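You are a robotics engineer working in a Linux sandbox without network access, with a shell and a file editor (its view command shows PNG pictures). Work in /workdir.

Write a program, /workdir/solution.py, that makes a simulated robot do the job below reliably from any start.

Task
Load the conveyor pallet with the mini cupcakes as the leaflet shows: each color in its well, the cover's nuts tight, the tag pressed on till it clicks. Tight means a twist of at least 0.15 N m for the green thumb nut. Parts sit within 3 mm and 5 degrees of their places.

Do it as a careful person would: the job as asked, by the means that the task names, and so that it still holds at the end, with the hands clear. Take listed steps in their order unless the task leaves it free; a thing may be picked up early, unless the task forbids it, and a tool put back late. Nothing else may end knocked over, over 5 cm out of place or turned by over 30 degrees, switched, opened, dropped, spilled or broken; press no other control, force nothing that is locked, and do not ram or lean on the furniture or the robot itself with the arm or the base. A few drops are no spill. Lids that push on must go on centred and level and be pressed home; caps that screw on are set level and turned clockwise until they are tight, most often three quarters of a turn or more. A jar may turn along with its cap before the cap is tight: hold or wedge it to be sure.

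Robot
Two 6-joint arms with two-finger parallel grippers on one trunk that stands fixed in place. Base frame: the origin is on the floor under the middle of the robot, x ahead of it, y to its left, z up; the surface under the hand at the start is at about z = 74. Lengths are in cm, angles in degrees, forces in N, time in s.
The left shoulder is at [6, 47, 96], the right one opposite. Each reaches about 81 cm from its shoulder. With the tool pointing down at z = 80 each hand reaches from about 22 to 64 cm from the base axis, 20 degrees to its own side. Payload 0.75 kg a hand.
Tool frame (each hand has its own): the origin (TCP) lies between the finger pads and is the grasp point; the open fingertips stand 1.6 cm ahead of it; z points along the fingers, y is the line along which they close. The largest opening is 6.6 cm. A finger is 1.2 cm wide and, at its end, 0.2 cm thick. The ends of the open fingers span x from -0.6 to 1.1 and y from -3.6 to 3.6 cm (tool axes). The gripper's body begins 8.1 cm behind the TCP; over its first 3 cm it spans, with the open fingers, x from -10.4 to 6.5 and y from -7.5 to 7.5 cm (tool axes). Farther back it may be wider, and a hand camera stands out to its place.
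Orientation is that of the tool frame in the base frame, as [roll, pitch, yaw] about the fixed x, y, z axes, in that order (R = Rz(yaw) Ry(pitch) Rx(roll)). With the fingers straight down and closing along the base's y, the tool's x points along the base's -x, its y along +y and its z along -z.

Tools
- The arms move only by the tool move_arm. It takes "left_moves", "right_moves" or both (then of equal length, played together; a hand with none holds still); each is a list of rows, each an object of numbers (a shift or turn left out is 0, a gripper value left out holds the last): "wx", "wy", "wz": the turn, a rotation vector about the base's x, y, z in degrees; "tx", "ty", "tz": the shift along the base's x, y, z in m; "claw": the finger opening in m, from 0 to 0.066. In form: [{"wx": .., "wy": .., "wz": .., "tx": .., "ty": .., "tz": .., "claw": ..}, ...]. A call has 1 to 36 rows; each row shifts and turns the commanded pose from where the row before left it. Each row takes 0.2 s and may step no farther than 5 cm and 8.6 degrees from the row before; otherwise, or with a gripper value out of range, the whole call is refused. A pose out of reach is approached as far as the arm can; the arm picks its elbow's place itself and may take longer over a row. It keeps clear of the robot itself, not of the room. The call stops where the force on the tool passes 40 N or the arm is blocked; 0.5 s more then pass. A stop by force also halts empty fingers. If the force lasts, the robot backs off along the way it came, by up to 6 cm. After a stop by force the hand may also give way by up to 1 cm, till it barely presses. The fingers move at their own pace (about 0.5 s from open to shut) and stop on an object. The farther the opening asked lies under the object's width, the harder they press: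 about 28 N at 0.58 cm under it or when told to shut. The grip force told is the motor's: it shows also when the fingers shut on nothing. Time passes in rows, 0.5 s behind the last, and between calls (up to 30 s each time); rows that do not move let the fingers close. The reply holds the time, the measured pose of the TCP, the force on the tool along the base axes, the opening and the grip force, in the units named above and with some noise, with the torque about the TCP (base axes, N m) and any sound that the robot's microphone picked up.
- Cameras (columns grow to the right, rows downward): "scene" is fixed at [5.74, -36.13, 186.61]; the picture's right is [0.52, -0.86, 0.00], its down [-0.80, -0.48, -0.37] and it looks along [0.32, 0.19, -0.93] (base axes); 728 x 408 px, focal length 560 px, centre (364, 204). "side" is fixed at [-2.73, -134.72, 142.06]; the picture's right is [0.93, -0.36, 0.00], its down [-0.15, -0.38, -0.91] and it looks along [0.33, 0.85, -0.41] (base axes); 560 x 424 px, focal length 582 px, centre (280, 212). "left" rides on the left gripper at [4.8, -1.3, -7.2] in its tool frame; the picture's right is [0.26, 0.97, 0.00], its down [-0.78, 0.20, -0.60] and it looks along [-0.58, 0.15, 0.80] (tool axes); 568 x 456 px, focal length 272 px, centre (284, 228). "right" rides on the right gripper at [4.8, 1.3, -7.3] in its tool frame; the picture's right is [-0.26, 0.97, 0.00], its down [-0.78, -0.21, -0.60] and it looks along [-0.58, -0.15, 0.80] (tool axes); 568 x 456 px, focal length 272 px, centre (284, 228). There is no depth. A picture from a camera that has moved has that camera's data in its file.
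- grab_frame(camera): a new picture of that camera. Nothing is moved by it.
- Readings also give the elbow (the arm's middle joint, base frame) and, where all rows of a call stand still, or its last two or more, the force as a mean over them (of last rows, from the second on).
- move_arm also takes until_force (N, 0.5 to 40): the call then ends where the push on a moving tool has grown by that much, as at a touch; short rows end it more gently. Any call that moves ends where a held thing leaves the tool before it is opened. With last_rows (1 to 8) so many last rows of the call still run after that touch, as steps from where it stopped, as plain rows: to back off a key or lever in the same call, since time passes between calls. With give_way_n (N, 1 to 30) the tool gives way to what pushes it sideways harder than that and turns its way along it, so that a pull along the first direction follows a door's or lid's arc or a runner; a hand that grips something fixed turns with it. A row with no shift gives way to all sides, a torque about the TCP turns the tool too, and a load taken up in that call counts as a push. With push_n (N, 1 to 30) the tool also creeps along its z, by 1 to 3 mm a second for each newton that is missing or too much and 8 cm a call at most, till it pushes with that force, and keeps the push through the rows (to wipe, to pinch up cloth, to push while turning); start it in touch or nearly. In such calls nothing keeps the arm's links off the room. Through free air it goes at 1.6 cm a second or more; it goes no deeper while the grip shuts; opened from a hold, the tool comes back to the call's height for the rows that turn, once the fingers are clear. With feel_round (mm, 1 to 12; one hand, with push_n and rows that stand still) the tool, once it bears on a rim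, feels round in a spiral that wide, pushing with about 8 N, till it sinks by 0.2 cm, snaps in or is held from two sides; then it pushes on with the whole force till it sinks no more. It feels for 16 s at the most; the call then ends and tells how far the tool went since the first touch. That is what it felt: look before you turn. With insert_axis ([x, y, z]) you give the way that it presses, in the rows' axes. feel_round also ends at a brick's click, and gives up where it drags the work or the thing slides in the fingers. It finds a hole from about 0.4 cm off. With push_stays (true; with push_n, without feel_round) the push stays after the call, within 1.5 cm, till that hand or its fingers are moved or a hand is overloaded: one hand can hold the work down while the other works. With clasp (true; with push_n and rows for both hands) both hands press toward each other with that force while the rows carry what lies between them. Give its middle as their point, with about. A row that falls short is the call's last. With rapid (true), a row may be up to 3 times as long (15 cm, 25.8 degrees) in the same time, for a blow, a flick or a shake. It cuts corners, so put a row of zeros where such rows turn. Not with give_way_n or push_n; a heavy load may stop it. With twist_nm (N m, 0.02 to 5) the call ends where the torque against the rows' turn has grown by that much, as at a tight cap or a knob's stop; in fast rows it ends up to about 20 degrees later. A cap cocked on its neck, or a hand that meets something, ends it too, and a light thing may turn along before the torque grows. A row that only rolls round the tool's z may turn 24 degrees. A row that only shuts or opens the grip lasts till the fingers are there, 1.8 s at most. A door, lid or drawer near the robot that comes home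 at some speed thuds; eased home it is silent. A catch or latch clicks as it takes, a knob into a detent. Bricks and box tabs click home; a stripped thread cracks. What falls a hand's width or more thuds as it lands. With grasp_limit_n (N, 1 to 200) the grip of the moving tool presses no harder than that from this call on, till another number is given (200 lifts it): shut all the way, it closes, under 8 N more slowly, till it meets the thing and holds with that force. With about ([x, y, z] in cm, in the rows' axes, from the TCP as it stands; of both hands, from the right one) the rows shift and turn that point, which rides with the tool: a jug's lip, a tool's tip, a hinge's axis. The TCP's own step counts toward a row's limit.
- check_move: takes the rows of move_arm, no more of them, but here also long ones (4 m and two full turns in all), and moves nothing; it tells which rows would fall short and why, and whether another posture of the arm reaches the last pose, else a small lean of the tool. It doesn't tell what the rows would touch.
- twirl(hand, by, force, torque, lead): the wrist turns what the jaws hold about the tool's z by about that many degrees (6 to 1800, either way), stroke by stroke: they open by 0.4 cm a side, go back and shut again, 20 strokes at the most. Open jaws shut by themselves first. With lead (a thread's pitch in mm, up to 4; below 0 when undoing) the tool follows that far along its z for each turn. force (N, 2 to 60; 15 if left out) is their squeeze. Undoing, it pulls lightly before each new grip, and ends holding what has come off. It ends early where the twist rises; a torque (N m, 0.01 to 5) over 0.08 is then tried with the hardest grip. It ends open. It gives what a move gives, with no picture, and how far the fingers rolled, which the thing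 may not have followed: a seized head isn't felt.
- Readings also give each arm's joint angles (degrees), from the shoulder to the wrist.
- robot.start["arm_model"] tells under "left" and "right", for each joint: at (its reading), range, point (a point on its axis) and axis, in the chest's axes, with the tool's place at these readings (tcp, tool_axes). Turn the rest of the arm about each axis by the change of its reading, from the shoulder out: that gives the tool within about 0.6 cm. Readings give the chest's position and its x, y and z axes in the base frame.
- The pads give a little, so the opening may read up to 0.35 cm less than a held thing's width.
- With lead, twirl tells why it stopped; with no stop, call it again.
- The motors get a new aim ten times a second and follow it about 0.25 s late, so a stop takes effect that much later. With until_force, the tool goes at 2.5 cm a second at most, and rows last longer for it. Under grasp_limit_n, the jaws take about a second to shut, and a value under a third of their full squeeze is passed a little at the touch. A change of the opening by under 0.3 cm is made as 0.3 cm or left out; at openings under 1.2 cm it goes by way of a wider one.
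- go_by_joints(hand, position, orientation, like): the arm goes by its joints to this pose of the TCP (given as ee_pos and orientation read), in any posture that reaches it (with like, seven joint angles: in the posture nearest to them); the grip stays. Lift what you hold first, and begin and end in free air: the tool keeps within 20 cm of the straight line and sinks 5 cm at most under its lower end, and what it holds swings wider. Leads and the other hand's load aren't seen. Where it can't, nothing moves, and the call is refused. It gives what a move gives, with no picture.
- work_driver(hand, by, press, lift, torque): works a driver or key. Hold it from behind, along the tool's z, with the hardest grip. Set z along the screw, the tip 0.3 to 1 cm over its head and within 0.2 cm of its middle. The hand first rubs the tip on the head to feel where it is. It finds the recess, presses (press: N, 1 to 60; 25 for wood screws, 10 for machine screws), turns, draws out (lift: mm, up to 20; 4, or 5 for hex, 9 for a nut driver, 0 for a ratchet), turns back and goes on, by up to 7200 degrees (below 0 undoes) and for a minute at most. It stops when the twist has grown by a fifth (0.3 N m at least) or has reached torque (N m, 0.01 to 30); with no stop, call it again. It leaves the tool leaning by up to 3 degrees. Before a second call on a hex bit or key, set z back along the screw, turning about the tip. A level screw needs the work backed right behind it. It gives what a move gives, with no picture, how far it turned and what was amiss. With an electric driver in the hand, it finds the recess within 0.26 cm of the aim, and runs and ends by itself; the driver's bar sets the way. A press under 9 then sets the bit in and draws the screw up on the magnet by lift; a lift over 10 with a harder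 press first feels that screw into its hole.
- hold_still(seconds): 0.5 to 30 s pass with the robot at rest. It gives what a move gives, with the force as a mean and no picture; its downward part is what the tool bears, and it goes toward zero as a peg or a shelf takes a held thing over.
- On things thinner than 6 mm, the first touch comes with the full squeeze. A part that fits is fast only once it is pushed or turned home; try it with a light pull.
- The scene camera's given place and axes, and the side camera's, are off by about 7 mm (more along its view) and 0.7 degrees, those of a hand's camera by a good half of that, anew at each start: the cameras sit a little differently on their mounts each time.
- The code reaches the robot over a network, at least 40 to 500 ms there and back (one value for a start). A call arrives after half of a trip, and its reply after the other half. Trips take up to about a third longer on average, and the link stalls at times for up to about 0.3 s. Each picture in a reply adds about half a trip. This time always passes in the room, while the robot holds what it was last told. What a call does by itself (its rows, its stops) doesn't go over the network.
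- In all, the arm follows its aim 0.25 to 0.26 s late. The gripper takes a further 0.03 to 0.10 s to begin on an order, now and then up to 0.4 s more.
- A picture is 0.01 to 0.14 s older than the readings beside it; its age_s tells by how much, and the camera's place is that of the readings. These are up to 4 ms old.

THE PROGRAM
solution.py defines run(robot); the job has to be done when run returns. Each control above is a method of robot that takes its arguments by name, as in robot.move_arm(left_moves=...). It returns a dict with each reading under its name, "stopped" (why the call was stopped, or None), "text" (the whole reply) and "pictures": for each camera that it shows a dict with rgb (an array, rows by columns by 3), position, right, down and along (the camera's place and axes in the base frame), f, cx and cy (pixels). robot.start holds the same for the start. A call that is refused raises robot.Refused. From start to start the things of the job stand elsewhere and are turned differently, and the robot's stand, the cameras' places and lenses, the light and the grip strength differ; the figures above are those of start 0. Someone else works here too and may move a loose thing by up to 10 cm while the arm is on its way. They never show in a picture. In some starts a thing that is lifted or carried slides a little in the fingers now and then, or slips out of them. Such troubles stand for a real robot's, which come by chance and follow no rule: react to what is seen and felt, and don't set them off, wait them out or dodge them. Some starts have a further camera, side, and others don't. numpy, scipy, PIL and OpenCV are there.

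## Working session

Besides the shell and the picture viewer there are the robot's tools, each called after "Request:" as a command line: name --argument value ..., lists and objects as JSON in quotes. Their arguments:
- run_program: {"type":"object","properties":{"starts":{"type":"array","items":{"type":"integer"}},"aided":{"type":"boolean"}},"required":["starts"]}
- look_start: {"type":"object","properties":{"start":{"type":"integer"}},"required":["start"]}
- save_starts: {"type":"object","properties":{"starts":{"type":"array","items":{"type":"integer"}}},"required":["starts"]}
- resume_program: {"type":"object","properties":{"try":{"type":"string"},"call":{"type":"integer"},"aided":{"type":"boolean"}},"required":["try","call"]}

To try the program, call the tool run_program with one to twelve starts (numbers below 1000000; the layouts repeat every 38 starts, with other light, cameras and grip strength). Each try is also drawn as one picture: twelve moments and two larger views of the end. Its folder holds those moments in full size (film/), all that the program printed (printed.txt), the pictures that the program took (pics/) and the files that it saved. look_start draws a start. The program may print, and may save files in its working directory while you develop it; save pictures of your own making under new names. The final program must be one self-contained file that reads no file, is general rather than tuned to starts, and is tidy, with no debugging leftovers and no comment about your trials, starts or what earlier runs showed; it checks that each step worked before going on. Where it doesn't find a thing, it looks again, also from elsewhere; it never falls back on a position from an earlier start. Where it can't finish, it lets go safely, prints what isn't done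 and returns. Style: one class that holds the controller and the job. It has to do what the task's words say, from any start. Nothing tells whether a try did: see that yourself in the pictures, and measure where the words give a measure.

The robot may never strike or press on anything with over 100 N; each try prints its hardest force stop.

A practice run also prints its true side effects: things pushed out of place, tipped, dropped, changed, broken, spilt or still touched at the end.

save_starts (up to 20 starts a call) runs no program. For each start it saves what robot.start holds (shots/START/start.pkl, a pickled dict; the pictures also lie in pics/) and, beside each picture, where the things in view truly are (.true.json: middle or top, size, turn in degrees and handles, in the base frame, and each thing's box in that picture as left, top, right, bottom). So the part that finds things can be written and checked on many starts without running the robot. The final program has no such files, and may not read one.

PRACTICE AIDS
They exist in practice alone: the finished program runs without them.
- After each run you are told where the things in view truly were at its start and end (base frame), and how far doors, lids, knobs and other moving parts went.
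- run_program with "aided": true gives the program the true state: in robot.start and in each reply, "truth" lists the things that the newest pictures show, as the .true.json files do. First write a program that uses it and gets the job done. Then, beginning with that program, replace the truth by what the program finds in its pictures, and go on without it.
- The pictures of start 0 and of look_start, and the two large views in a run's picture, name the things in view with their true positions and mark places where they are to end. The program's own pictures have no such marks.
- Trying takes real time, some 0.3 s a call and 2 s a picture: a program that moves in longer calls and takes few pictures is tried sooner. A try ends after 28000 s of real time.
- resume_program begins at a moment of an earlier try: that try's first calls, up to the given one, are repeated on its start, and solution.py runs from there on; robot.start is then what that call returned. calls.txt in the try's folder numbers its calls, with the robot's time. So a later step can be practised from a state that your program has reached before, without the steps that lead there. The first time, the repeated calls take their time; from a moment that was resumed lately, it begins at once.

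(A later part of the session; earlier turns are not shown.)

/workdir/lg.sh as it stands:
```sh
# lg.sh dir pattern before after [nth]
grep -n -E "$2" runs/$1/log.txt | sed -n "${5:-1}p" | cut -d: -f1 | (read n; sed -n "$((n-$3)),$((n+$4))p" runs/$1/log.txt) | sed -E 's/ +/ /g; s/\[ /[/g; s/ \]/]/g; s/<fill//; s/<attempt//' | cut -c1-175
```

Request:
run_program --starts '[2018,2010,2101,2107,2113,2119,2125,2131]' --aided true

```text
start 2018: the program ran to its end; ended at 642 s after 360 calls; force stops 0; side effects: none; picture: runs/040_start2018/film.png
truly, at the start (base frame, cm): conveyor pallet middle [46.5, 6.5, 75.9], turned -90.0 degrees; nest plate middle [50.7, -28.5, 75.8], turned 39.0 degrees; pink mini cupcake middle [31.9, -9.1, 76.7], turned 172.0 degrees; white mini cupcake middle [29.2, 18.3, 76.7], turned 8.0 degrees; brown mini cupcake middle [33.6, 10.9, 76.7], turned 110.0 degrees; white mini cupcake middle [33.0, 3.4, 76.7], turned 59.0 degrees; brown mini cupcake middle [41.7, 27.1, 76.7], turned 124.0 degrees; pink mini cupcake middle [25.0, -0.1, 76.7], turned 155.0 degrees; clear cover middle [40.5, 43.0, 77.9], turned -6.0 degrees; green thumb nut middle [55.0, 30.4, 74.8], turned -115.0 degrees; green thumb nut middle [48.1, 27.0, 74.8], turned -92.0 degrees; orange tag middle [64.9, -10.1, 74.9], turned 2.0 degrees; cupcake pallet leaflet middle [70.6, 17.4, 87.3], turned -96.0 degrees
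truly, at the end (base frame, cm): conveyor pallet middle [45.1, 1.8, 75.9], turned -93.0 degrees; nest plate middle [45.1, 1.8, 77.8], turned 87.0 degrees; pink mini cupcake middle [41.2, -4.8, 77.9], turned 154.0 degrees; white mini cupcake middle [42.0, 8.7, 77.9], turned 5.0 degrees; brown mini cupcake middle [48.1, -5.3, 77.9], turned 93.0 degrees; white mini cupcake middle [48.5, 1.6, 77.9], turned 116.0 degrees; brown mini cupcake middle [41.6, 1.9, 77.9], turned 136.0 degrees; pink mini cupcake middle [48.8, 8.4, 77.9], turned 153.0 degrees; clear cover middle [45.6, 1.7, 81.2], turned -94.0 degrees; green thumb nut middle [55.0, 30.4, 74.8], turned -115.0 degrees; green thumb nut middle [48.1, 27.0, 74.8], turned -92.0 degrees; orange tag middle [64.9, -10.1, 74.9], turned 2.0 degrees
At 218 s: the nest doesn't sit in its place
True

start 2010: the program ran to its end; ended at 559 s after 276 calls; force stops 0; side effects: none; picture: runs/040_start2010/film.png
truly, at the start (base frame, cm): conveyor pallet middle [59.9, -3.0, 75.9], turned -88.0 degrees; nest plate middle [51.3, -44.9, 75.8], turned -165.0 degrees; pink mini cupcake middle [42.8, -14.8, 76.7], turned 90.0 degrees; white mini cupcake middle [40.6, 22.7, 76.7], turned -70.0 degrees; brown mini cupcake middle [42.7, 0.3, 76.7], turned 10.0 degrees; white mini cupcake middle [39.9, -7.8, 76.7], turned 58.0 degrees; brown mini cupcake middle [40.5, 10.5, 76.7], turned -24.0 degrees; pink mini cupcake middle [40.4, -22.0, 76.7], turned 118.0 degrees; clear cover middle [60.4, 37.4, 77.9], turned 170.0 degrees; green thumb nut middle [63.6, 17.8, 74.8], turned -170.0 degrees; green thumb nut middle [48.8, 16.2, 74.8], turned -178.0 degrees; orange tag middle [33.1, 0.8, 74.9], turned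 55.0 degrees
truly, at the end (base frame, cm): conveyor pallet middle [48.2, -3.1, 75.9], turned -89.0 degrees; nest plate middle [50.9, -30.2, 78.0], turned -146.0 degrees; pink mini cupcake middle [58.5, -28.8, 76.7], turned 56.0 degrees; white mini cupcake middle [40.6, 22.7, 76.7], turned -70.0 degrees; brown mini cupcake middle [49.1, -27.0, 76.7], turned -9.0 degrees; white mini cupcake middle [36.3, -31.9, 76.7], turned 42.0 degrees; brown mini cupcake middle [53.5, 24.1, 76.7], turned -9.0 degrees; pink mini cupcake middle [35.6, -12.1, 76.7], turned 132.0 degrees; clear cover middle [60.4, 37.4, 77.9], turned 170.0 degrees; green thumb nut middle [63.6, 17.8, 74.8], turned -170.0 degrees; green thumb nut middle [48.8, 16.2, 74.8], turned -178.0 degrees; orange tag middle [33.1, 0.8, 74.9], turned 55.0 degrees
At 373 s: stopped in row 15 (right hand): the held thing left the tool; the commanded pose is now the measured one
At 442 s: the brown cupcake isn't where it should be
At 463 s: the nest isn't where it should be
At 528 s: the nest isn't where it should be
At 549 s: the nest isn't where it should be
False

start 2101: the program ran to its end; ended at 814 s after 483 calls; force stops 0; side effects: none; picture: runs/040_start2101/film.png
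truly, at the start (base frame, cm): conveyor pallet middle [50.1, 3.7, 75.9], turned -88.0 degrees; nest plate middle [39.0, -39.1, 75.8], turned 40.0 degrees; pink mini cupcake middle [41.9, -17.7, 76.7], turned 99.0 degrees; white mini cupcake middle [29.2, 20.8, 76.7], turned -57.0 degrees; brown mini cupcake middle [37.3, 3.3, 76.7], turned -7.0 degrees; white mini cupcake middle [35.5, -6.3, 76.7], turned 65.0 degrees; brown mini cupcake middle [25.0, 2.7, 76.7], turned 153.0 degrees; pink mini cupcake middle [28.5, -14.5, 76.7], turned 152.0 degrees; clear cover middle [54.3, 42.5, 77.9], turned -22.0 degrees; green thumb nut middle [36.1, 15.5, 74.8], turned 86.0 degrees; green thumb nut middle [46.6, 25.6, 74.8], turned -1.0 degrees; orange tag middle [48.3, -20.3, 74.9], turned -127.0 degrees
truly, at the end (base frame, cm): conveyor pallet middle [40.0, 2.3, 75.9], turned -89.0 degrees; nest plate middle [39.9, 2.3, 77.8], turned 91.0 degrees; pink mini cupcake middle [36.6, -4.7, 77.9], turned 99.0 degrees; white mini cupcake middle [36.4, 9.2, 77.9], turned -55.0 degrees; brown mini cupcake middle [36.5, 2.4, 77.9], turned 38.0 degrees; white mini cupcake middle [43.2, 2.5, 77.9], turned 67.0 degrees; brown mini cupcake middle [43.4, -4.6, 77.9], turned 171.0 degrees; pink mini cupcake middle [43.1, 9.2, 77.9], turned -174.0 degrees; clear cover middle [39.9, 2.3, 80.5], turned -89.0 degrees; green thumb nut middle [24.9, 12.9, 74.8], turned 101.0 degrees; green thumb nut middle [46.6, 25.6, 74.8], turned -1.0 degrees; orange tag middle [48.3, -20.3, 74.9], turned -127.0 degrees
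At 318 s: the nest doesn't sit in its place
At 719 s: the cover doesn't sit in its place
True

start 2107: the program ran to its end; ended at 737 s after 446 calls; force stops 0; side effects: none; picture: runs/040_start2107/film.png
truly, at the start (base frame, cm): conveyor pallet middle [47.8, -14.4, 75.9], turned -89.0 degrees; nest plate middle [37.3, -49.9, 75.8], turned -1.0 degrees; pink mini cupcake middle [29.3, -24.9, 76.7], turned 105.0 degrees; white mini cupcake middle [31.9, 5.6, 76.7], turned -4.0 degrees; brown mini cupcake middle [31.1, -10.5, 76.7], turned 12.0 degrees; white mini cupcake middle [27.8, -18.0, 76.7], turned 99.0 degrees; brown mini cupcake middle [31.4, -3.1, 76.7], turned -84.0 degrees; pink mini cupcake middle [43.4, -37.0, 76.7], turned 78.0 degrees; clear cover middle [40.5, 21.0, 77.9], turned -1.0 degrees; green thumb nut middle [39.9, 8.0, 74.8], turned -29.0 degrees; green thumb nut middle [55.5, 10.4, 74.8], turned -171.0 degrees; orange tag middle [29.6, -32.5, 74.9], turned -46.0 degrees; cupcake pallet leaflet middle [69.7, -5.4, 87.3], turned -90.0 degrees
truly, at the end (base frame, cm): conveyor pallet middle [44.8, -5.2, 75.9], turned -86.0 degrees; nest plate middle [44.8, -5.2, 77.8], turned 94.0 degrees; pink mini cupcake middle [47.8, 1.9, 77.9], turned 79.0 degrees; white mini cupcake middle [40.9, 1.4, 77.9], turned 15.0 degrees; brown mini cupcake middle [48.6, -11.8, 77.9], turned 61.0 degrees; white mini cupcake middle [48.2, -5.1, 77.9], turned 58.0 degrees; brown mini cupcake middle [41.5, -5.4, 77.9], turned -111.0 degrees; pink mini cupcake middle [41.7, -12.2, 77.9], turned 112.0 degrees; clear cover middle [44.8, -5.3, 80.5], turned -86.0 degrees; green thumb nut middle [23.7, 10.7, 74.8], turned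 -164.0 degrees; green thumb nut middle [55.5, 10.4, 74.8], turned -171.0 degrees; orange tag middle [29.6, -32.5, 74.9], turned -46.0 degrees
At 236 s: the nest doesn't sit in its place
At 405 s: the brown cupcake isn't where it should be
At 639 s: the cover doesn't sit in its place
True

start 2113: the program ran to its end; ended at 835 s after 475 calls; force stops 0; side effects: none; picture: runs/040_start2113/film.png
truly, at the start (base frame, cm): conveyor pallet middle [51.5, -8.5, 75.9], turned -90.0 degrees; nest plate middle [40.6, -49.7, 75.8], turned -116.0 degrees; pink mini cupcake middle [44.8, -28.8, 76.7], turned 5.0 degrees; white mini cupcake middle [35.8, 12.1, 76.7], turned -141.0 degrees; brown mini cupcake middle [33.9, -11.0, 76.7], turned 12.0 degrees; white mini cupcake middle [38.1, -26.5, 76.7], turned -175.0 degrees; brown mini cupcake middle [33.1, 4.1, 76.7], turned -33.0 degrees; pink mini cupcake middle [29.6, -27.0, 76.7], turned 177.0 degrees; clear cover middle [47.2, 26.0, 77.9], turned -4.0 degrees; green thumb nut middle [42.4, 12.0, 74.8], turned 50.0 degrees; green thumb nut middle [63.3, 11.5, 74.8], turned 101.0 degrees; orange tag middle [31.6, -20.9, 74.9], turned -176.0 degrees
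truly, at the end (base frame, cm): conveyor pallet middle [45.7, -5.8, 75.9], turned -89.0 degrees; nest plate middle [45.7, -5.9, 77.8], turned -89.0 degrees; pink mini cupcake middle [48.9, 1.0, 77.9], turned 37.0 degrees; white mini cupcake middle [42.1, 1.0, 77.9], turned -140.0 degrees; brown mini cupcake middle [49.4, -12.6, 77.9], turned 21.0 degrees; white mini cupcake middle [48.9, -5.9, 77.9], turned 171.0 degrees; brown mini cupcake middle [42.3, -6.0, 77.9], turned -62.0 degrees; pink mini cupcake middle [42.5, -12.9, 77.9], turned 178.0 degrees; clear cover middle [45.7, -5.7, 80.5], turned -89.0 degrees; green thumb nut middle [28.8, -3.1, 74.8], turned 35.0 degrees; green thumb nut middle [63.3, 11.5, 74.8], turned 101.0 degrees; orange tag middle [31.6, -20.9, 74.9], turned -176.0 degrees
At 289 s: the nest doesn't sit in its place
At 729 s: the cover doesn't sit in its place
True

start 2119: the program ran to its end; ended at 774 s after 481 calls; force stops 0; side effects: none; picture: runs/040_start2119/film.png
truly, at the start (base frame, cm): conveyor pallet middle [46.5, -9.9, 75.9], turned -89.0 degrees; nest plate middle [50.7, -50.2, 75.8], turned 175.0 degrees; pink mini cupcake middle [40.1, -34.1, 76.7], turned 71.0 degrees; white mini cupcake middle [33.5, 6.0, 76.7], turned -43.0 degrees; brown mini cupcake middle [31.8, -9.6, 76.7], turned -3.0 degrees; white mini cupcake middle [32.9, -19.0, 76.7], turned 54.0 degrees; brown mini cupcake middle [30.3, -1.9, 76.7], turned -52.0 degrees; pink mini cupcake middle [32.1, -34.4, 76.7], turned 126.0 degrees; clear cover middle [45.8, 20.5, 77.9], turned 10.0 degrees; green thumb nut middle [24.1, -6.3, 74.8], turned -93.0 degrees; green thumb nut middle [60.6, 1.0, 74.8], turned 161.0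 degrees; orange tag middle [23.2, -12.3, 74.9], turned -82.0 degrees; cupcake pallet leaflet middle [75.6, -14.0, 87.3], turned -91.0 degrees
truly, at the end (base frame, cm): conveyor pallet middle [44.8, -6.6, 75.9], turned -87.0 degrees; nest plate middle [44.9, -6.5, 77.8], turned -87.0 degrees; pink mini cupcake middle [47.8, 0.3, 77.9], turned 90.0 degrees; white mini cupcake middle [41.1, 0.0, 77.9], turned -84.0 degrees; brown mini cupcake middle [48.6, -13.2, 77.9], turned -16.0 degrees; white mini cupcake middle [48.3, -6.5, 77.9], turned 14.0 degrees; brown mini cupcake middle [41.5, -6.8, 77.9], turned -76.0 degrees; pink mini cupcake middle [41.8, -13.5, 77.9], turned 144.0 degrees; clear cover middle [44.8, -6.6, 80.5], turned -87.0 degrees; green thumb nut middle [24.1, -6.3, 74.8], turned -93.0 degrees; green thumb nut middle [23.5, 18.1, 74.8], turned 86.0 degrees; orange tag middle [23.2, -12.3, 74.9], turned -82.0 degrees
At 270 s: the nest doesn't sit in its place
At 676 s: the cover doesn't sit in its place
True

start 2125: the program ran to its end; ended at 896 s after 526 calls; force stops 0; side effects: none; picture: runs/040_start2125/film.png
truly, at the start (base frame, cm): conveyor pallet middle [56.5, -13.5, 75.9], turned -90.0 degrees; nest plate middle [54.7, -55.9, 75.8], turned 17.0 degrees; pink mini cupcake middle [37.1, -34.9, 76.7], turned -132.0 degrees; white mini cupcake middle [47.0, 8.6, 76.7], turned -115.0 degrees; brown mini cupcake middle [39.9, -10.5, 76.7], turned 13.0 degrees; white mini cupcake middle [34.9, -20.1, 76.7], turned 42.0 degrees; brown mini cupcake middle [41.0, -2.1, 76.7], turned 59.0 degrees; pink mini cupcake middle [54.5, -39.1, 76.7], turned -9.0 degrees; clear cover middle [48.4, 23.3, 77.9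], turned -1.0 degrees; green thumb nut middle [44.5, -23.3, 74.8], turned -90.0 degrees; green thumb nut middle [34.3, -1.0, 74.8], turned -145.0 degrees; orange tag middle [64.2, -34.3, 74.9], turned 107.0 degrees
truly, at the end (base frame, cm): conveyor pallet middle [46.2, -5.2, 75.9], turned -88.0 degrees; nest plate middle [46.1, -5.2, 77.8], turned 92.0 degrees; pink mini cupcake middle [43.0, -12.1, 77.9], turned -102.0 degrees; white mini cupcake middle [42.6, 1.5, 77.9], turned -69.0 degrees; brown mini cupcake middle [49.9, -11.9, 77.9], turned 15.0 degrees; white mini cupcake middle [49.5, -5.2, 77.9], turned -1.0 degrees; brown mini cupcake middle [42.6, -5.3, 77.9], turned 45.0 degrees; pink mini cupcake middle [49.2, 1.7, 77.9], turned 22.0 degrees; clear cover middle [46.1, -5.2, 80.5], turned -88.0 degrees; green thumb nut middle [33.8, -56.6, 74.8], turned -135.0 degrees; green thumb nut middle [34.3, -1.0, 74.8], turned -145.0 degrees; orange tag middle [64.2, -34.3, 74.9], turned 107.0 degrees
At 389 s: the nest doesn't sit in its place
At 794 s: the cover doesn't sit in its place
True

start 2131: the program ran to its end; ended at 800 s after 495 calls; force stops 0; side effects: none; picture: runs/040_start2131/film.png
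truly, at the start (base frame, cm): conveyor pallet middle [53.1, 1.1, 75.9], turned -86.0 degrees; nest plate middle [51.1, -39.9, 75.8], turned 2.0 degrees; pink mini cupcake middle [31.1, -7.7, 76.7], turned 57.0 degrees; white mini cupcake middle [29.4, 11.7, 76.7], turned -94.0 degrees; brown mini cupcake middle [34.8, 3.0, 76.7], turned 0.0 degrees; white mini cupcake middle [29.7, 21.0, 76.7], turned 90.0 degrees; brown mini cupcake middle [37.2, 10.4, 76.7], turned -27.0 degrees; pink mini cupcake middle [49.1, -26.6, 76.7], turned 93.0 degrees; clear cover middle [46.8, 42.5, 77.9], turned -108.0 degrees; green thumb nut middle [35.4, 22.2, 74.8], turned 122.0 degrees; green thumb nut middle [52.2, 22.6, 74.8], turned 93.0 degrees; orange tag middle [61.0, -20.7, 74.9], turned -154.0 degrees
truly, at the end (base frame, cm): conveyor pallet middle [43.2, -0.4, 75.9], turned -87.0 degrees; nest plate middle [43.1, -0.3, 77.8], turned 93.0 degrees; pink mini cupcake middle [46.3, 6.6, 77.9], turned 75.0 degrees; white mini cupcake middle [46.6, -0.1, 77.9], turned -166.0 degrees; brown mini cupcake middle [46.9, -7.1, 77.9], turned -13.0 degrees; white mini cupcake middle [39.3, 6.4, 77.9], turned 93.0 degrees; brown mini cupcake middle [39.7, -0.6, 77.9], turned 6.0 degrees; pink mini cupcake middle [40.2, -7.4, 77.9], turned 111.0 degrees; clear cover middle [43.2, -0.4, 80.5], turned -87.0 degrees; green thumb nut middle [35.4, 22.2, 74.8], turned 122.0 degrees; green thumb nut middle [52.2, 22.6, 74.8], turned 93.0 degrees; orange tag middle [61.0, -20.7, 74.9], turned -154.0 degrees
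At 284 s: the nest doesn't sit in its place
At 722 s: the cover doesn't sit in its place
True
```

```bash
cd /workdir && grep -H -E "SITS|BIAS" runs/040_*/log.txt | sed -E 's/runs.040_start//; s/.log.txt//; s/ +/ /g' | cut -c1-200; bash lg.sh 040_start2018 "BIAS cover" 3 40
```

```text
2018:== BIAS nest -13.7 1.1466006739200745
2018:SITS nest False [0. 0.] [ 0. -0. 0. 0. -0. 0.] true [45.5, 1.8, 78.7] tilt 5 off [-0.09 0.18 -0.9 ]
2018:SITS nest False [2. 0.16] [0.05 0.53 1.93 0.12 0.08 0.07] true [45.5, 1.8, 78.7] tilt 5 off [0.31 0.19 0.09]
2018:SITS nest True [0.11 0.05] [ 0.01 0.11 -0.01 0.01 -0.02 0.05] true [45.1, 1.8, 77.8] tilt 0 off [0.53 0.07 0.02]
2018:== BIAS cover 13.7 -1.2489822893992168
2018:SITS cover True [0.09 0.06] [ 0.01 0.06 -0.06 0.01 -0.04 -0.05] true [45.6, 1.7, 81.2] tilt 3 off [ 0.05 0.07 -0.76]
2101:== BIAS nest -13.7 -1.2230035504875885
2101:SITS nest False [1.91 0.13] [-0.05 -0.54 1.84 0.01 -0.07 0.11] true [39.6, 2.5, 78.7] tilt 5 off [0.01 0.37 0.07]
2101:SITS nest False [1.94 0.14] [-0.05 -0.53 1.87 0.01 -0.06 0.13] true [39.6, 2.5, 78.7] tilt 5 off [-0.02 0.37 0.09]
2101:SITS nest True [0.1 0.12] [ 0.08 -0.05 0.04 0.08 0.06 0.06] true [40.0, 2.2, 77.8] tilt 0 off [-0.02 0.47 0.05]
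2101:== BIAS cover 13.7 1.2789351774631155
2101:SITS cover False [0.12 1.27] [-0.04 0.03 0.11 -0.02 -0.64 1.1 ] true [39.5, 2.2, 81.2] tilt 3 off [ 0.02 0.43 -0.11]
2101:SITS cover False [0.22 1.33] [-0.04 0.09 0.19 -0.01 -0.67 1.15] true [39.5, 2.2, 81.2] tilt 3 off [ 0.02 0.42 -0.04]
2101:SITS cover True [0.07 0.06] [ 0.06 -0.03 -0.01 0.06 -0.03 -0.02] true [39.9, 2.3, 80.5] tilt 0 off [-0.01 0.38 -0.02]
2107:== BIAS nest -13.7 -1.529242014997132
2107:SITS nest False [1.89 0.16] [ 0.03 -0.69 1.76 0.09 0.06 0.11] true [44.4, -5.2, 78.7] tilt 5 off [-0.5 0.07 0.03]
2107:SITS nest False [1.97 0.15] [ 0.03 -0.71 1.84 0.09 0.07 0.1 ] true [44.4, -5.2, 78.7] tilt 5 off [-0.52 0.1 0.06]
2107:SITS nest True [0.1 0.03] [-0.01 -0.09 0.04 -0.01 -0.02 0.01] true [44.8, -5.2, 77.8] tilt 0 off [-0.55 0.07 0.02]
2107:== BIAS cover 13.7 1.304494520687212
2107:SITS cover False [0.28 1.21] [ 0.07 -0.13 0.24 0.08 -0.46 1.12] true [44.5, -5.3, 81.2] tilt 2 off [-0.61 -0.01 -0.03]
2107:SITS cover False [0.2 1.42] [-0.13 0.13 -0.09 -0.08 -0.59 1.29] true [44.5, -5.3, 81.2] tilt 2 off [-0.53 0.11 -0.12]
2107:SITS cover True [0.12 0.05] [-0.01 0.03 -0.12 -0.01 -0.04 -0.01] true [44.8, -5.3, 80.5] tilt 0 off [-0.56 0.21 -0.08]
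2113:== BIAS nest -13.7 -1.5033476360605438
2113:SITS nest False [0. 0.] [ 0. -0. 0. 0. 0. 0.] true [45.6, -5.6, 79.6] tilt 0 off [ 0.3 -0.31 -1.8 ]
2113:SITS nest True [0.08 0.06] [-0.03 -0.07 0.03 -0.03 0.05 0.02] true [45.7, -5.8, 77.8] tilt 0 off [ 0.18 -0.1 0.02]
2113:== BIAS cover 13.7 1.3196034172163553
2113:SITS cover False [0.08 1.3 ] [-0.07 -0.01 0.04 -0.04 -0.47 1.22] true [45.3, -5.9, 81.2] tilt 3 off [ 0.28 -0.1 -0.09]
2113:SITS cover False [0.24 1.34] [-0.08 0.11 0.2 -0.05 -0.62 1.19] true [45.3, -5.9, 81.2] tilt 3 off [ 0.24 -0.07 -0.02]
2113:SITS cover True [0.11 0.07] [-0.03 -0.01 -0.11 -0.03 -0.06 -0.02] true [45.7, -5.7, 80.5] tilt 0 off [ 0.13 -0.16 -0.08]
2119:== BIAS nest -13.7 -1.2015204297148687
2119:SITS nest False [0. 0.] [-0. 0. 0. -0. 0. 0.] true [44.4, -6.6, 78.7] tilt 5 off [ 0.35 -0.39 -0.9 ]
2119:SITS nest True [0.06 0.09] [0.02 0.01 0.05 0.02 0.08 0.02] true [44.9, -6.6, 77.8] tilt 0 off [-0.11 -0.41 0.03]
2119:== BIAS cover 13.7 -1.1238347725867364
2119:SITS cover False [0.12 1.32] [-0.05 -0.08 0.07 -0.02 0.42 1.25] true [45.0, -6.7, 81.2] tilt 2 off [-0.09 -0.45 -0.05]
2119:SITS cover False [0.12 1.32] [-0.06 -0.03 0.1 -0.03 0.39 1.26] true [45.0, -6.7, 81.2] tilt 2 off [-0.09 -0.43 -0.04]
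2119:SITS cover True [0.16 0.21] [ 0.03 -0.02 0.15 0.03 0.13 -0.16] true [44.8, -6.6, 80.5] tilt 0 off [-0.01 -0.4 -0.02]
2125:== BIAS nest -13.7 -1.2651276243593514
2125:SITS nest False [1.89 0.15] [ 0.01 -0.67 1.77 0.07 0.11 0.08] true [45.8, -5.1, 78.7] tilt 5 off [ 0.38 -0.04 0.01]
2125:SITS nest False [1.94 0.17] [ 0. -0.69 1.81 0.07 0.09 0.13] true [45.8, -5.1, 78.7] tilt 5 off [ 0.34 -0.05 0.06]
2125:SITS nest True [0.11 0.08] [ 0.02 -0.11 0.02 0.02 -0.08 0. ] true [46.1, -5.2, 77.8] tilt 0 off [ 0.33 -0.06 0. ]
2125:== BIAS cover 13.7 1.18505875805045
2125:SITS cover False [0.07 1.26] [-0.04 -0.04 0.05 -0.01 -0.51 1.16] true [45.7, -5.3, 81.2] tilt 3 off [ 0.47 -0.17 -0.11]
2125:SITS cover False [0.23 1.74] [-0.04 -0.14 0.18 -0. -0.86 1.51] true [45.7, -5.3, 81.2] tilt 3 off [ 0.21 -0.21 0.13]
2125:SITS cover True [0.1 0.08] [ 0.02 -0.09 0.04 0.02 -0.03 -0.07] true [46.1, -5.2, 80.5] tilt 0 off [ 0.33 -0.12 -0.03]
2131:== BIAS nest -13.7 -1.5325241485894234
2131:SITS nest False [0. 0.] [-0. -0. 0. 0. 0. 0.] true [42.8, -0.3, 78.7] tilt 5 off [ 0.68 -0.36 -0.9 ]
2131:SITS nest True [0.1 0.04] [ 0.01 -0.09 0.03 0.01 -0.04 0.01] true [43.2, -0.4, 77.8] tilt 0 off [ 0.22 -0.29 0.02]
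2131:== BIAS cover 13.7 1.4355618582592096
2131:SITS cover False [0.16 1.53] [-0.03 -0.07 0.14 0.01 -0.91 1.23] true [42.6, -0.5, 81.2] tilt 3 off [ 0.29 -0.42 -0.04]
2131:SITS cover True [0.14 0.08] [ 0.03 -0.12 0.07 0.03 -0.03 -0.07] true [43.2, -0.4, 80.5] tilt 0 off [ 0.21 -0.36 -0.01]
 #113 ear_height right pallet ok p0.89 l422 s10 true [45.1, 1.8, 75.9] tilt 0 off [0.56 -0. -0.01]
 #113 ear_height right nest ok p0.74 l735 s3 true [45.1, 1.8, 77.8] tilt 0 off [0.56 -0.03 0.04] rel [0.01 0.02 2.04] tl 0.4
 #113 ear_height right cover ok p0.94 l326 s12 true [45.0, 2.0, 82.8] tilt 0 off [0.5 -0.07 0.11] rel [1.92 0.08 7.96] tl 0.3
== BIAS cover 13.7 -1.2489822893992168
t611 settle<wiggle_on<set_on_studs left [45.97 1.46 86.32] err [-0.05 -0. -0.01] [-0.2 0.1 -0.5] F [0.0, -2.1, -1.6] w 3.06 
t613 settle<wiggle_on<set_on_studs left [45.97 1.46 86.32] err [0.06 -0.06 0.14] [-0.1 0.1 -0.3] F [0.1, -0.4, -3.3] w 3.06 
t614 settle<wiggle_on<set_on_studs left [45.97 1.46 86.32] err [0.02 -0.03 -0.02] [-0.1 -0.1 -0.2] F [-0.4, 1.0, -1.3] w 3.06 
 #114 ear_height left pallet ok p0.90 l225 s6 true [45.1, 1.8, 75.9] tilt 0 off [0.55 -0.01 -0.01]
 #115 ear_height right pallet ok p0.99 l413 s2 true [45.1, 1.8, 75.9] tilt 0 off [0.55 -0.01 -0.01]
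 #115 ear_height right nest ok p0.67 l733 s1 true [45.1, 1.8, 77.8] tilt 0 off [0.56 -0.03 0.04] rel [0.01 0.02 2.04] tl 0.4
 #115 ear_height right cover ok p0.90 l443 s4 true [45.4, 1.9, 82.0] tilt 0 off [0.57 -0.07 0.04] rel [1.95 0.04 8.] tl 0.2
t619 wiggle_on<set_on_studs<set_on_studs left [46.02 1.45 85.36] err [-0.07 0.18 -0.37] [0.4 0.4 0.2] F [5.7, -6.8, 0.2] w 3.1 
 #116 ear_height left pallet ok p1.00 l229 s1 true [45.1, 1.8, 75.9] tilt 0 off [0.55 -0.01 -0.01]
 #117 ear_height right pallet ok p0.99 l411 s1 true [45.1, 1.8, 75.9] tilt 0 off [0.55 -0.01 -0.01]
 #117 ear_height right nest ok p0.78 l733 s0 true [45.1, 1.8, 77.8] tilt 0 off [0.55 -0.03 0.04] rel [0.01 0.02 2.04] tl 0.4
 #117 ear_height right cover ok p0.97 l513 s1 true [45.5, 1.7, 81.3] tilt 2 off [0.52 -0.04 -0.01] rel [2.27 0.01 8.05] tl 2.2
t625 rise<set_on_studs<set_on_studs left [46.04 1.3 92.69] err [-0.11 0.16 -0.54] [0.3 0.3 0.3] F [-10.8, 10.2, -3.2] w 4.79 
t627 travel<aim_camera<sits right [37.37 -12.81 88.31] err [-0.03 0.1 -0.02] [-0.1 -0.1 0.] F [-0.8, -1.0, -1.0] w 6.59 
 #118 sits right pallet ok p0.99 l420 s2 true [45.1, 1.8, 75.9] tilt 0 off [0.54 -0.02 -0.01]
 #118 sits right nest ok p0.74 l760 s0 true [45.1, 1.8, 77.8] tilt 0 off [0.55 -0.04 0.04] rel [0.01 0.02 2.04] tl 0.4
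 #118 sits right cover ok p0.87 l452 s0 true [45.6, 1.7, 81.2] tilt 3 off [0.05 0.07 -0.73] rel [-0.01 0.01 2.58] tl 0.3
t632 travel<park<sits right [1. -19.5 100.] err [-0.02 0.13 0.06] [0.4 0.1 0.] F [1.7, -2.0, -1.6] w 6.59 
t637 travel<aim_camera<sits left [41.26 16.5 89.95] err [-0.23 0.15 -0.33] [0.5 0.5 0.1] F [1.1, -0.1, -0.5] w 6.59 
 #119 sits left pallet ok p1.00 l449 s2 true [45.1, 1.8, 75.9] tilt 0 off [0.54 -0.02 -0.01]
 #119 sits left nest ok p0.88 l731 s2 true [45.1, 1.8, 77.8] tilt 0 off [0.55 -0.03 0.04] rel [0.01 0.02 2.04] tl 0.3
 #119 sits left cover ok p0.80 l439 s1 true [45.6, 1.7, 81.2] tilt 3 off [0.05 0.07 -0.76] rel [0.01 0.01 2.54] tl 0.0
t642 travel<park<sits left [1. 19.5 100.] err [0.01 -0.06 0.11] [-0.2 -0. 0.1] F [0.7, 0.4, -1.6] w 6.59 
SITS cover True [0.09 0.06] [0.01 0.06 -0.06 0.01 -0.04 -0.05] true [45.6, 1.7, 81.2] tilt 3 off [0.05 0.07 -0.76]
== WITHDRAW
```

```bash
cd /workdir && bash lg.sh 040_start2010 "== fit_plate" 0 110
```

```text
== fit_plate t347 nest
== take t347 nest right lean 12 cost 1.8
t353 travel<park<take left [1. 19.5 100.] err [-0.09 -0.13 0.17] [-0.1 0.1 -0.1] F [0.9, 4.1, -1.8] w 2.43 
t357 travel<reach_for<take right [49.61 -45.45 85.72] err [-0.01 0.19 0.03] [0.1 0.2 0.2] F [2.4, 0.2, -1.1] w 3.0 
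 #55 reach_for right nest ok p0.97 l1178 s1 true [51.3, -44.9, 75.8] tilt 0 off [-0.05 -0.21 -0.]
t360 reach_for<take<fetch right [50.57 -45.29 81.32] err [0.09 0.13 -0.07] [-0. -0.1 -0.1] F [-2.3, -0.3, 0.1] w 3.0 
 #56 reach_for right nest ok p0.98 l1269 s2 true [51.3, -44.9, 75.8] tilt 0 off [-0.07 -0.22 -0.]
t363 reach_for<take<fetch right [51.46 -45.05 76.92] err [0.03 -0.01 -0.03] [-0. -0. -0.3] F [-4.3, 1.5, -0.6] w 3.0 
 #57 reach_for right nest ok p0.91 l1252 s3 true [51.3, -44.9, 75.8] tilt 0 off [-0.11 -0.23 -0.]
GRIP right nest 1.14 33.3
t368 take<fetch<set_on_studs right [51.41 -45.05 80.] err [0.14 0.07 0.35] [0.2 -0.4 0.1] F [2.0, 0.7, -2.5] w 1.14 
 #58 watch right nest ok p0.93 l1069 s0 true [51.1, -44.9, 78.5] tilt 0 off [-0.04 -0.31 -0.06] rel [0.84 -0.03 2.9] tl 0.3
!!! t373 travel<set_on_studs<set_on_studs stopped in row 15 (right hand): the held thing left the tool; the commanded pose is now the measured one None []
== FAILED fit_plate RuntimeError('stopped in row 15 (right hand): the held thing left the tool; the commanded pose is now the measured one')
== MISHAP stopped in row 15 (right hand): the held thing left the tool; the commanded pose is now the measured one
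== WITHDRAW
t376 rise<withdraw<withdraw right [49.58 -23.27 89.8] err [-0.42 -0.19 -1.13] [-0.6 1.3 0.3] F [0.4, -0.4, -2.0] w 1.22 
t382 travel<park<withdraw right [1. -19.5 100.] err [-0.02 0.14 -0.01] [0.1 0.1 -0.4] F [1.3, -1.4, -1.2] w 1.22 
== survey t382
 #59 search scene nest ok p0.77 l632 s1 true [50.9, -30.2, 78.0] tilt 11 off [0.62 -0.01 -2.2]
 #59 search scene pallet ok p1.00 l450 s1 true [48.2, -3.1, 75.9] tilt 0 off [0.04 -0.08 -0.]
 #59 search scene leaflet ok p1.00 l303 s0 
 #59 search scene cover ok p0.98 l377 s0 true [60.4, 37.4, 77.9] tilt 0 off [0.17 -0.06 0.]
 #59 search scene pink cupcake ok p1.00 l64 s0 true [35.6, -12.1, 76.7] tilt 0 off [0.05 -0.02 0.]
 #59 search scene white cupcake ok p1.00 l66 s2 true [36.3, -31.9, 76.7] tilt 0 off [-0.01 -0.09 0.]
 #59 search scene white cupcake ok p1.00 l43 s0 true [40.6, 22.7, 76.7] tilt 0 off [0.28 0.09 0.]
 #59 search scene brown cupcake ok p1.00 l40 s0 true [53.5, 24.1, 76.7] tilt 0 off [0.24 -0.11 0.]
 #59 search scene green nut ok p1.00 l37 s0 true [63.6, 17.8, 74.8] tilt 0 off [0.13 -0.14 0.]
 #59 search scene green nut ok p1.00 l38 s0 true [48.8, 16.2, 74.8] tilt 0 off [0.14 -0.04 0.]
 #59 search scene orange tag ok p1.00 l36 s0 true [33.1, 0.8, 74.9] tilt 0 off [0.05 0.01 0.]
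 #60 search side pink cupcake ok p0.95 l29 s0 true [58.5, -28.8, 76.7] tilt 0 off [-0.45 0.22 0.]
t390 travel<aim_camera<survey left [28.09 16.57 98.34] err [-0.06 -0.07 0.13] [-0. -0.1 -0.3] F [-0.1, 1.1, -2.7] w 2.43 
t393 travel<aim_camera<survey left [46.24 11.44 98.34] err [-0.02 0.16 -0.14] [-0. 0.2 -0.2] F [2.2, -1.2, 0.2] w 2.43 
t396 travel<aim_camera<survey left [45.37 33.01 98.34] err [0.01 0.17 0.18] [-0. 0. 0.1] F [1.4, 0.3, -0.2] w 2.43 
t399 travel<aim_camera<survey left [28.31 40.48 98.34] err [0. 0.16 0.07] [-0.1 0. 0.3] F [-0.6, -0.9, -0.6] w 2.43 
t404 travel<aim_camera<survey left [43.63 0.95 94.36] err [-0.1 -0.14 -0.38] [-0.3 -0.1 -0.1] F [-6.3, 6.7, -3.2] w 2.43 
t409 travel<park<survey left [1. 19.5 100.] err [-0.03 -0.09 0.09] [-0.1 0.1 0.1] F [-0.4, 0.3, -0.1] w 2.43 
t412 travel<aim_camera<survey right [27.94 -17.27 99.06] err [0.03 -0. 0.01] [-0. 0.1 0.1] F [-0.1, -0.3, -0.7] w 1.22 
t415 travel<aim_camera<survey right [45.95 -12.1 99.06] err [0.07 -0.04 -0.16] [-0.2 0.2 0.] F [1.6, 1.3, 0.8] w 1.22 
t418 travel<aim_camera<survey right [44.85 -33.51 99.06] err [-0.04 0.01 -0.03] [0. 0.2 0.2] F [2.7, 1.0, 0.4] w 1.22 
t422 travel<aim_camera<survey right [27.75 -40.94 99.06] err [-0.1 -0.11 -0.01] [0. -0.1 0.] F [2.9, -1.3, 1.3] w 1.22 
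t426 travel<aim_camera<survey right [45.2 -5.56 95.79] err [0.11 -0.1 -0.32] [-0.1 0.1 -0.1] F [-4.0, -4.4, -1.4] w 1.22 
t431 travel<park<survey right [1. -19.5 100.] err [-0.02 0.06 0.01] [0.2 -0.2 0.2] F [-0.5, -1.1, 0.1] w 1.22 
== fit_plate t431 nest
== put_aside t431 brown cupcake
== take t431 brown cupcake right lean 0 cost 1.1
t439 travel<reach_for<take right [49.14 -27.37 86.28] err [-0.06 -0.06 -0.03] [-0.1 0.1 -0.4] F [2.9, 1.7, -0.6] w 5.78 
 #71 reach_for right brown cupcake ok p0.68 l243 s0 true [49.1, -27.0, 76.7] tilt 0 off [-0.07 -0.16 -0.]
t442 reach_for<take<put_aside right [49.2 -27.36 81.78] err [0.08 0.04 0.05] [-0.1 -0. -0.1] F [-1.2, -0.3, 0.3] w 5.78 
 #72 reach_for right brown cupcake BAD p0.57 l312 s0 true [49.1, -27.0, 76.7] tilt 0 off [-0.07 -0.16 -0.]
== FAILED take RuntimeError("the brown cupcake isn't where it should be")
== FAILED put_aside RuntimeError("the brown cupcake isn't where it should be")
== FAILED fit_plate RuntimeError("the brown cupcake isn't where it should be")
== MISHAP the brown cupcake isn't where it should be
== WITHDRAW
t445 rise<withdraw<withdraw right [49.15 -27.46 85.75] err [0. -0.01 0.21] [-0. -0. 0.1] F [2.6, 0.9, -1.3] w 6.57 
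t452 travel<park<withdraw right [1. -19.5 100.] err [-0.03 0.1 0.02] [0.2 0.1 0.3] F [0.9, -1.3, -1.2] w 6.57 
== survey t452
 #73 search scene nest ok p0.77 l639 s0 true [50.9, -30.2, 78.0] tilt 11 off [0.61 -0.01 -2.2]
 #73 search scene pallet ok p1.00 l450 s0 true [48.2, -3.1, 75.9] tilt 0 off [0.03 -0.09 -0.]
 #73 search scene leaflet ok p1.00 l303 s0 
 #73 search scene cover ok p0.98 l377 s0 true [60.4, 37.4, 77.9] tilt 0 off [0.17 -0.09 0.]
 #73 search scene pink cupcake ok p1.00 l64 s0 true [35.6, -12.1, 76.7] tilt 0 off [0.05 -0.04 0.]
 #73 search scene white cupcake ok p1.00 l66 s0 true [36.3, -31.9, 76.7] tilt 0 off [-0.03 -0.09 0.]
 #73 search scene white cupcake ok p1.00 l43 s0 true [40.6, 22.7, 76.7] tilt 0 off [0.29 0.09 0.]
 #73 search scene brown cupcake ok p1.00 l40 s0 true [53.5, 24.1, 76.7] tilt 0 off [0.25 -0.11 0.]
 #73 search scene green nut ok p1.00 l37 s0 true [63.6, 17.8, 74.8] tilt 0 off [0.13 -0.15 0.]
 #73 search scene green nut ok p1.00 l38 s0 true [48.8, 16.2, 74.8] tilt 0 off [0.14 -0.04 0.]
 #73 search scene orange tag ok p1.00 l36 s0 true [33.1, 0.8, 74.9] tilt 0 off [0.06 0.01 0.]
 #74 search side brown cupcake ok p0.70 l36 s1 true [49.1, -27.0, 76.7] tilt 0 off [-15.66 21.95 0.]
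 #74 search side pink cupcake ok p0.95 l29 s0 true [58.5, -28.8, 76.7] tilt 0 off [-0.45 0.21 0.]
== fit_plate t452 nest
== take t452 nest right lean 12 cost 2.4
t463 travel<reach_for<take right [50.11 -31.08 85.72] err [0.03 0.13 -0.02] [0.2 -0. 0.1] F [-2.0, -1.8, -0.8] w 2.96 
 #75 reach_for right nest BAD p0.27 l1045 s3 true [50.9, -30.2, 78.0] tilt 11 off [0.61 -0.01 -2.2]
== FAILED take RuntimeError("the nest isn't where it should be")
== FAILED fit_plate RuntimeError("the nest isn't where it should be")
== MISHAP the nest isn't where it should be
== WITHDRAW
t467 rise<withdraw<withdraw right [50.01 -31.11 89.76] err [-0.15 0.01 0.04] [-0. 0.2 0.] F [5.1, 1.3, 0.1] w 4.18 
t473 travel<park<withdraw right [1. -19.5 100.] err [-0.09 0.1 -0.01] [0.3 0. 0.] F [0.9, -0.8, -0.8] w 4.18 
== survey t473
 #76 search scene nest ok p0.79 l699 s0 true [50.9, -30.2, 78.0] tilt 11 off [0.61 -0.01 -2.2]
 #76 search scene pallet ok p1.00 l450 s0 true [48.2, -3.1, 75.9] tilt 0 off [0.02 -0.1 -0.]
 #76 search scene leaflet ok p1.00 l303 s0 
 #76 search scene cover ok p0.98 l377 s0 true [60.4, 37.4, 77.9] tilt 0 off [0.17 -0.1 0.]
 #76 search scene pink cupcake ok p1.00 l64 s0 true [35.6, -12.1, 76.7] tilt 0 off [0.05 -0.05 0.]
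 #76 search scene white cupcake ok p1.00 l66 s0 true [36.3, -31.9, 76.7] tilt 0 off [-0.03 -0.09 0.]
 #76 search scene white cupcake ok p1.00 l43 s0 true [40.6, 22.7, 76.7] tilt 0 off [0.29 0.08 0.]
 #76 search scene brown cupcake ok p1.00 l40 s0 true [53.5, 24.1, 76.7] tilt 0 off [0.25 -0.11 0.]
 #76 search scene green nut ok p1.00 l37 s0 true [63.6, 17.8, 74.8] tilt 0 off [0.13 -0.16 0.]
 #76 search scene green nut ok p1.00 l38 s0 true [48.8, 16.2, 74.8] tilt 0 off [0.14 -0.05 0.]
 #76 search scene orange tag ok p1.00 l36 s0 true [33.1, 0.8, 74.9] tilt 0 off [0.06 0.02 0.]
 #77 search side pink cupcake ok p0.95 l29 s0 true [58.5, -28.8, 76.7] tilt 0 off [-0.45 0.21 0.]
t480 travel<aim_camera<survey left [28.09 16.57 98.34] err [0.07 -0.07 0.02] [0. 0. -0.2] F [-1.2, 2.7, -2.2] w 2.43 
t483 travel<aim_camera<survey left [46.24 11.44 98.34] err [-0.06 -0.07 -0.3] [0.2 0.1 -0.] F [-0.6, -0.2, 0.9] w 2.43 
t487 travel<aim_camera<survey left [45.37 33. 98.34] err [-0.07 0. 0.01] [0.2 0.2 -0.3] F [5.5, -1.2, 1.6] w 2.43 
t490 travel<aim_camera<survey left [28.31 40.48 98.34] err [0.09 0.04 0.07] [0.2 0.3 0.2] F [-1.7, 1.2, -1.1] w 2.43 
t494 travel<aim_camera<survey left [43.62 0.94 94.36] err [0.15 -0.03 -0.16] [-0.2 -0.1 0.1] F [-7.3, 7.4, -2.7] w 2.43 
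t499 travel<park<survey left [1. 19.5 100.] err [0.03 0.09 0.09] [-0. 0. -0.1] F [0.0, -0.7, -0.1] w 2.43 
t503 travel<aim_camera<survey right [27.94 -17.26 99.06] err [0.04 -0. 0.04] [0.3 -0. -0.1] F [0.1, 0.8, -0.5] w 4.18 
t506 travel<aim_camera<survey right [45.95 -12.09 99.06] err [-0.06 0.09 -0.11] [-0.3 0.1 0.] F [-1.1, -1.8, 0.0] w 4.18 
t509 travel<aim_camera<survey right [44.85 -33.5 99.06] err [-0.1 -0.05 -0.07] [-0.2 0.2 -0.] F [3.0, 0.5, 0.8] w 4.18 
t512 travel<aim_camera<survey right [27.76 -40.93 99.06] err [-0.06 -0.11 -0.02] [0.2 0. -0.3] F [0.3, 0.4, -0.6] w 4.18 
t517 travel<aim_camera<survey right [45.19 -5.57 95.79] err [0.08 -0.15 -0.31] [-0.2 0.1 0.1] F [5.4, 6.1, 2.5] w 4.18 
t522 travel<park<survey right [1. -19.5 100.] err [-0.02 0.08 -0.01] [0.1 0.2 0.3] F [-0.8, 0.9, 0.7] w 4.18 
== fit_plate t522 nest
== take t522 nest right lean 12 cost 3.2
t528 travel<reach_for<take right [50.11 -31.08 85.72] err [0.07 -0.03 0.01] [0. -0.2 -0.1] F [-4.2, -0.4, -0.1] w 2.96 
 #88 reach_for right nest BAD p0.28 l1034 s3 true [50.9, -30.2, 78.0] tilt 11 off [0.61 -0.01 -2.2]
== FAILED take RuntimeError("the nest isn't where it should be")
```

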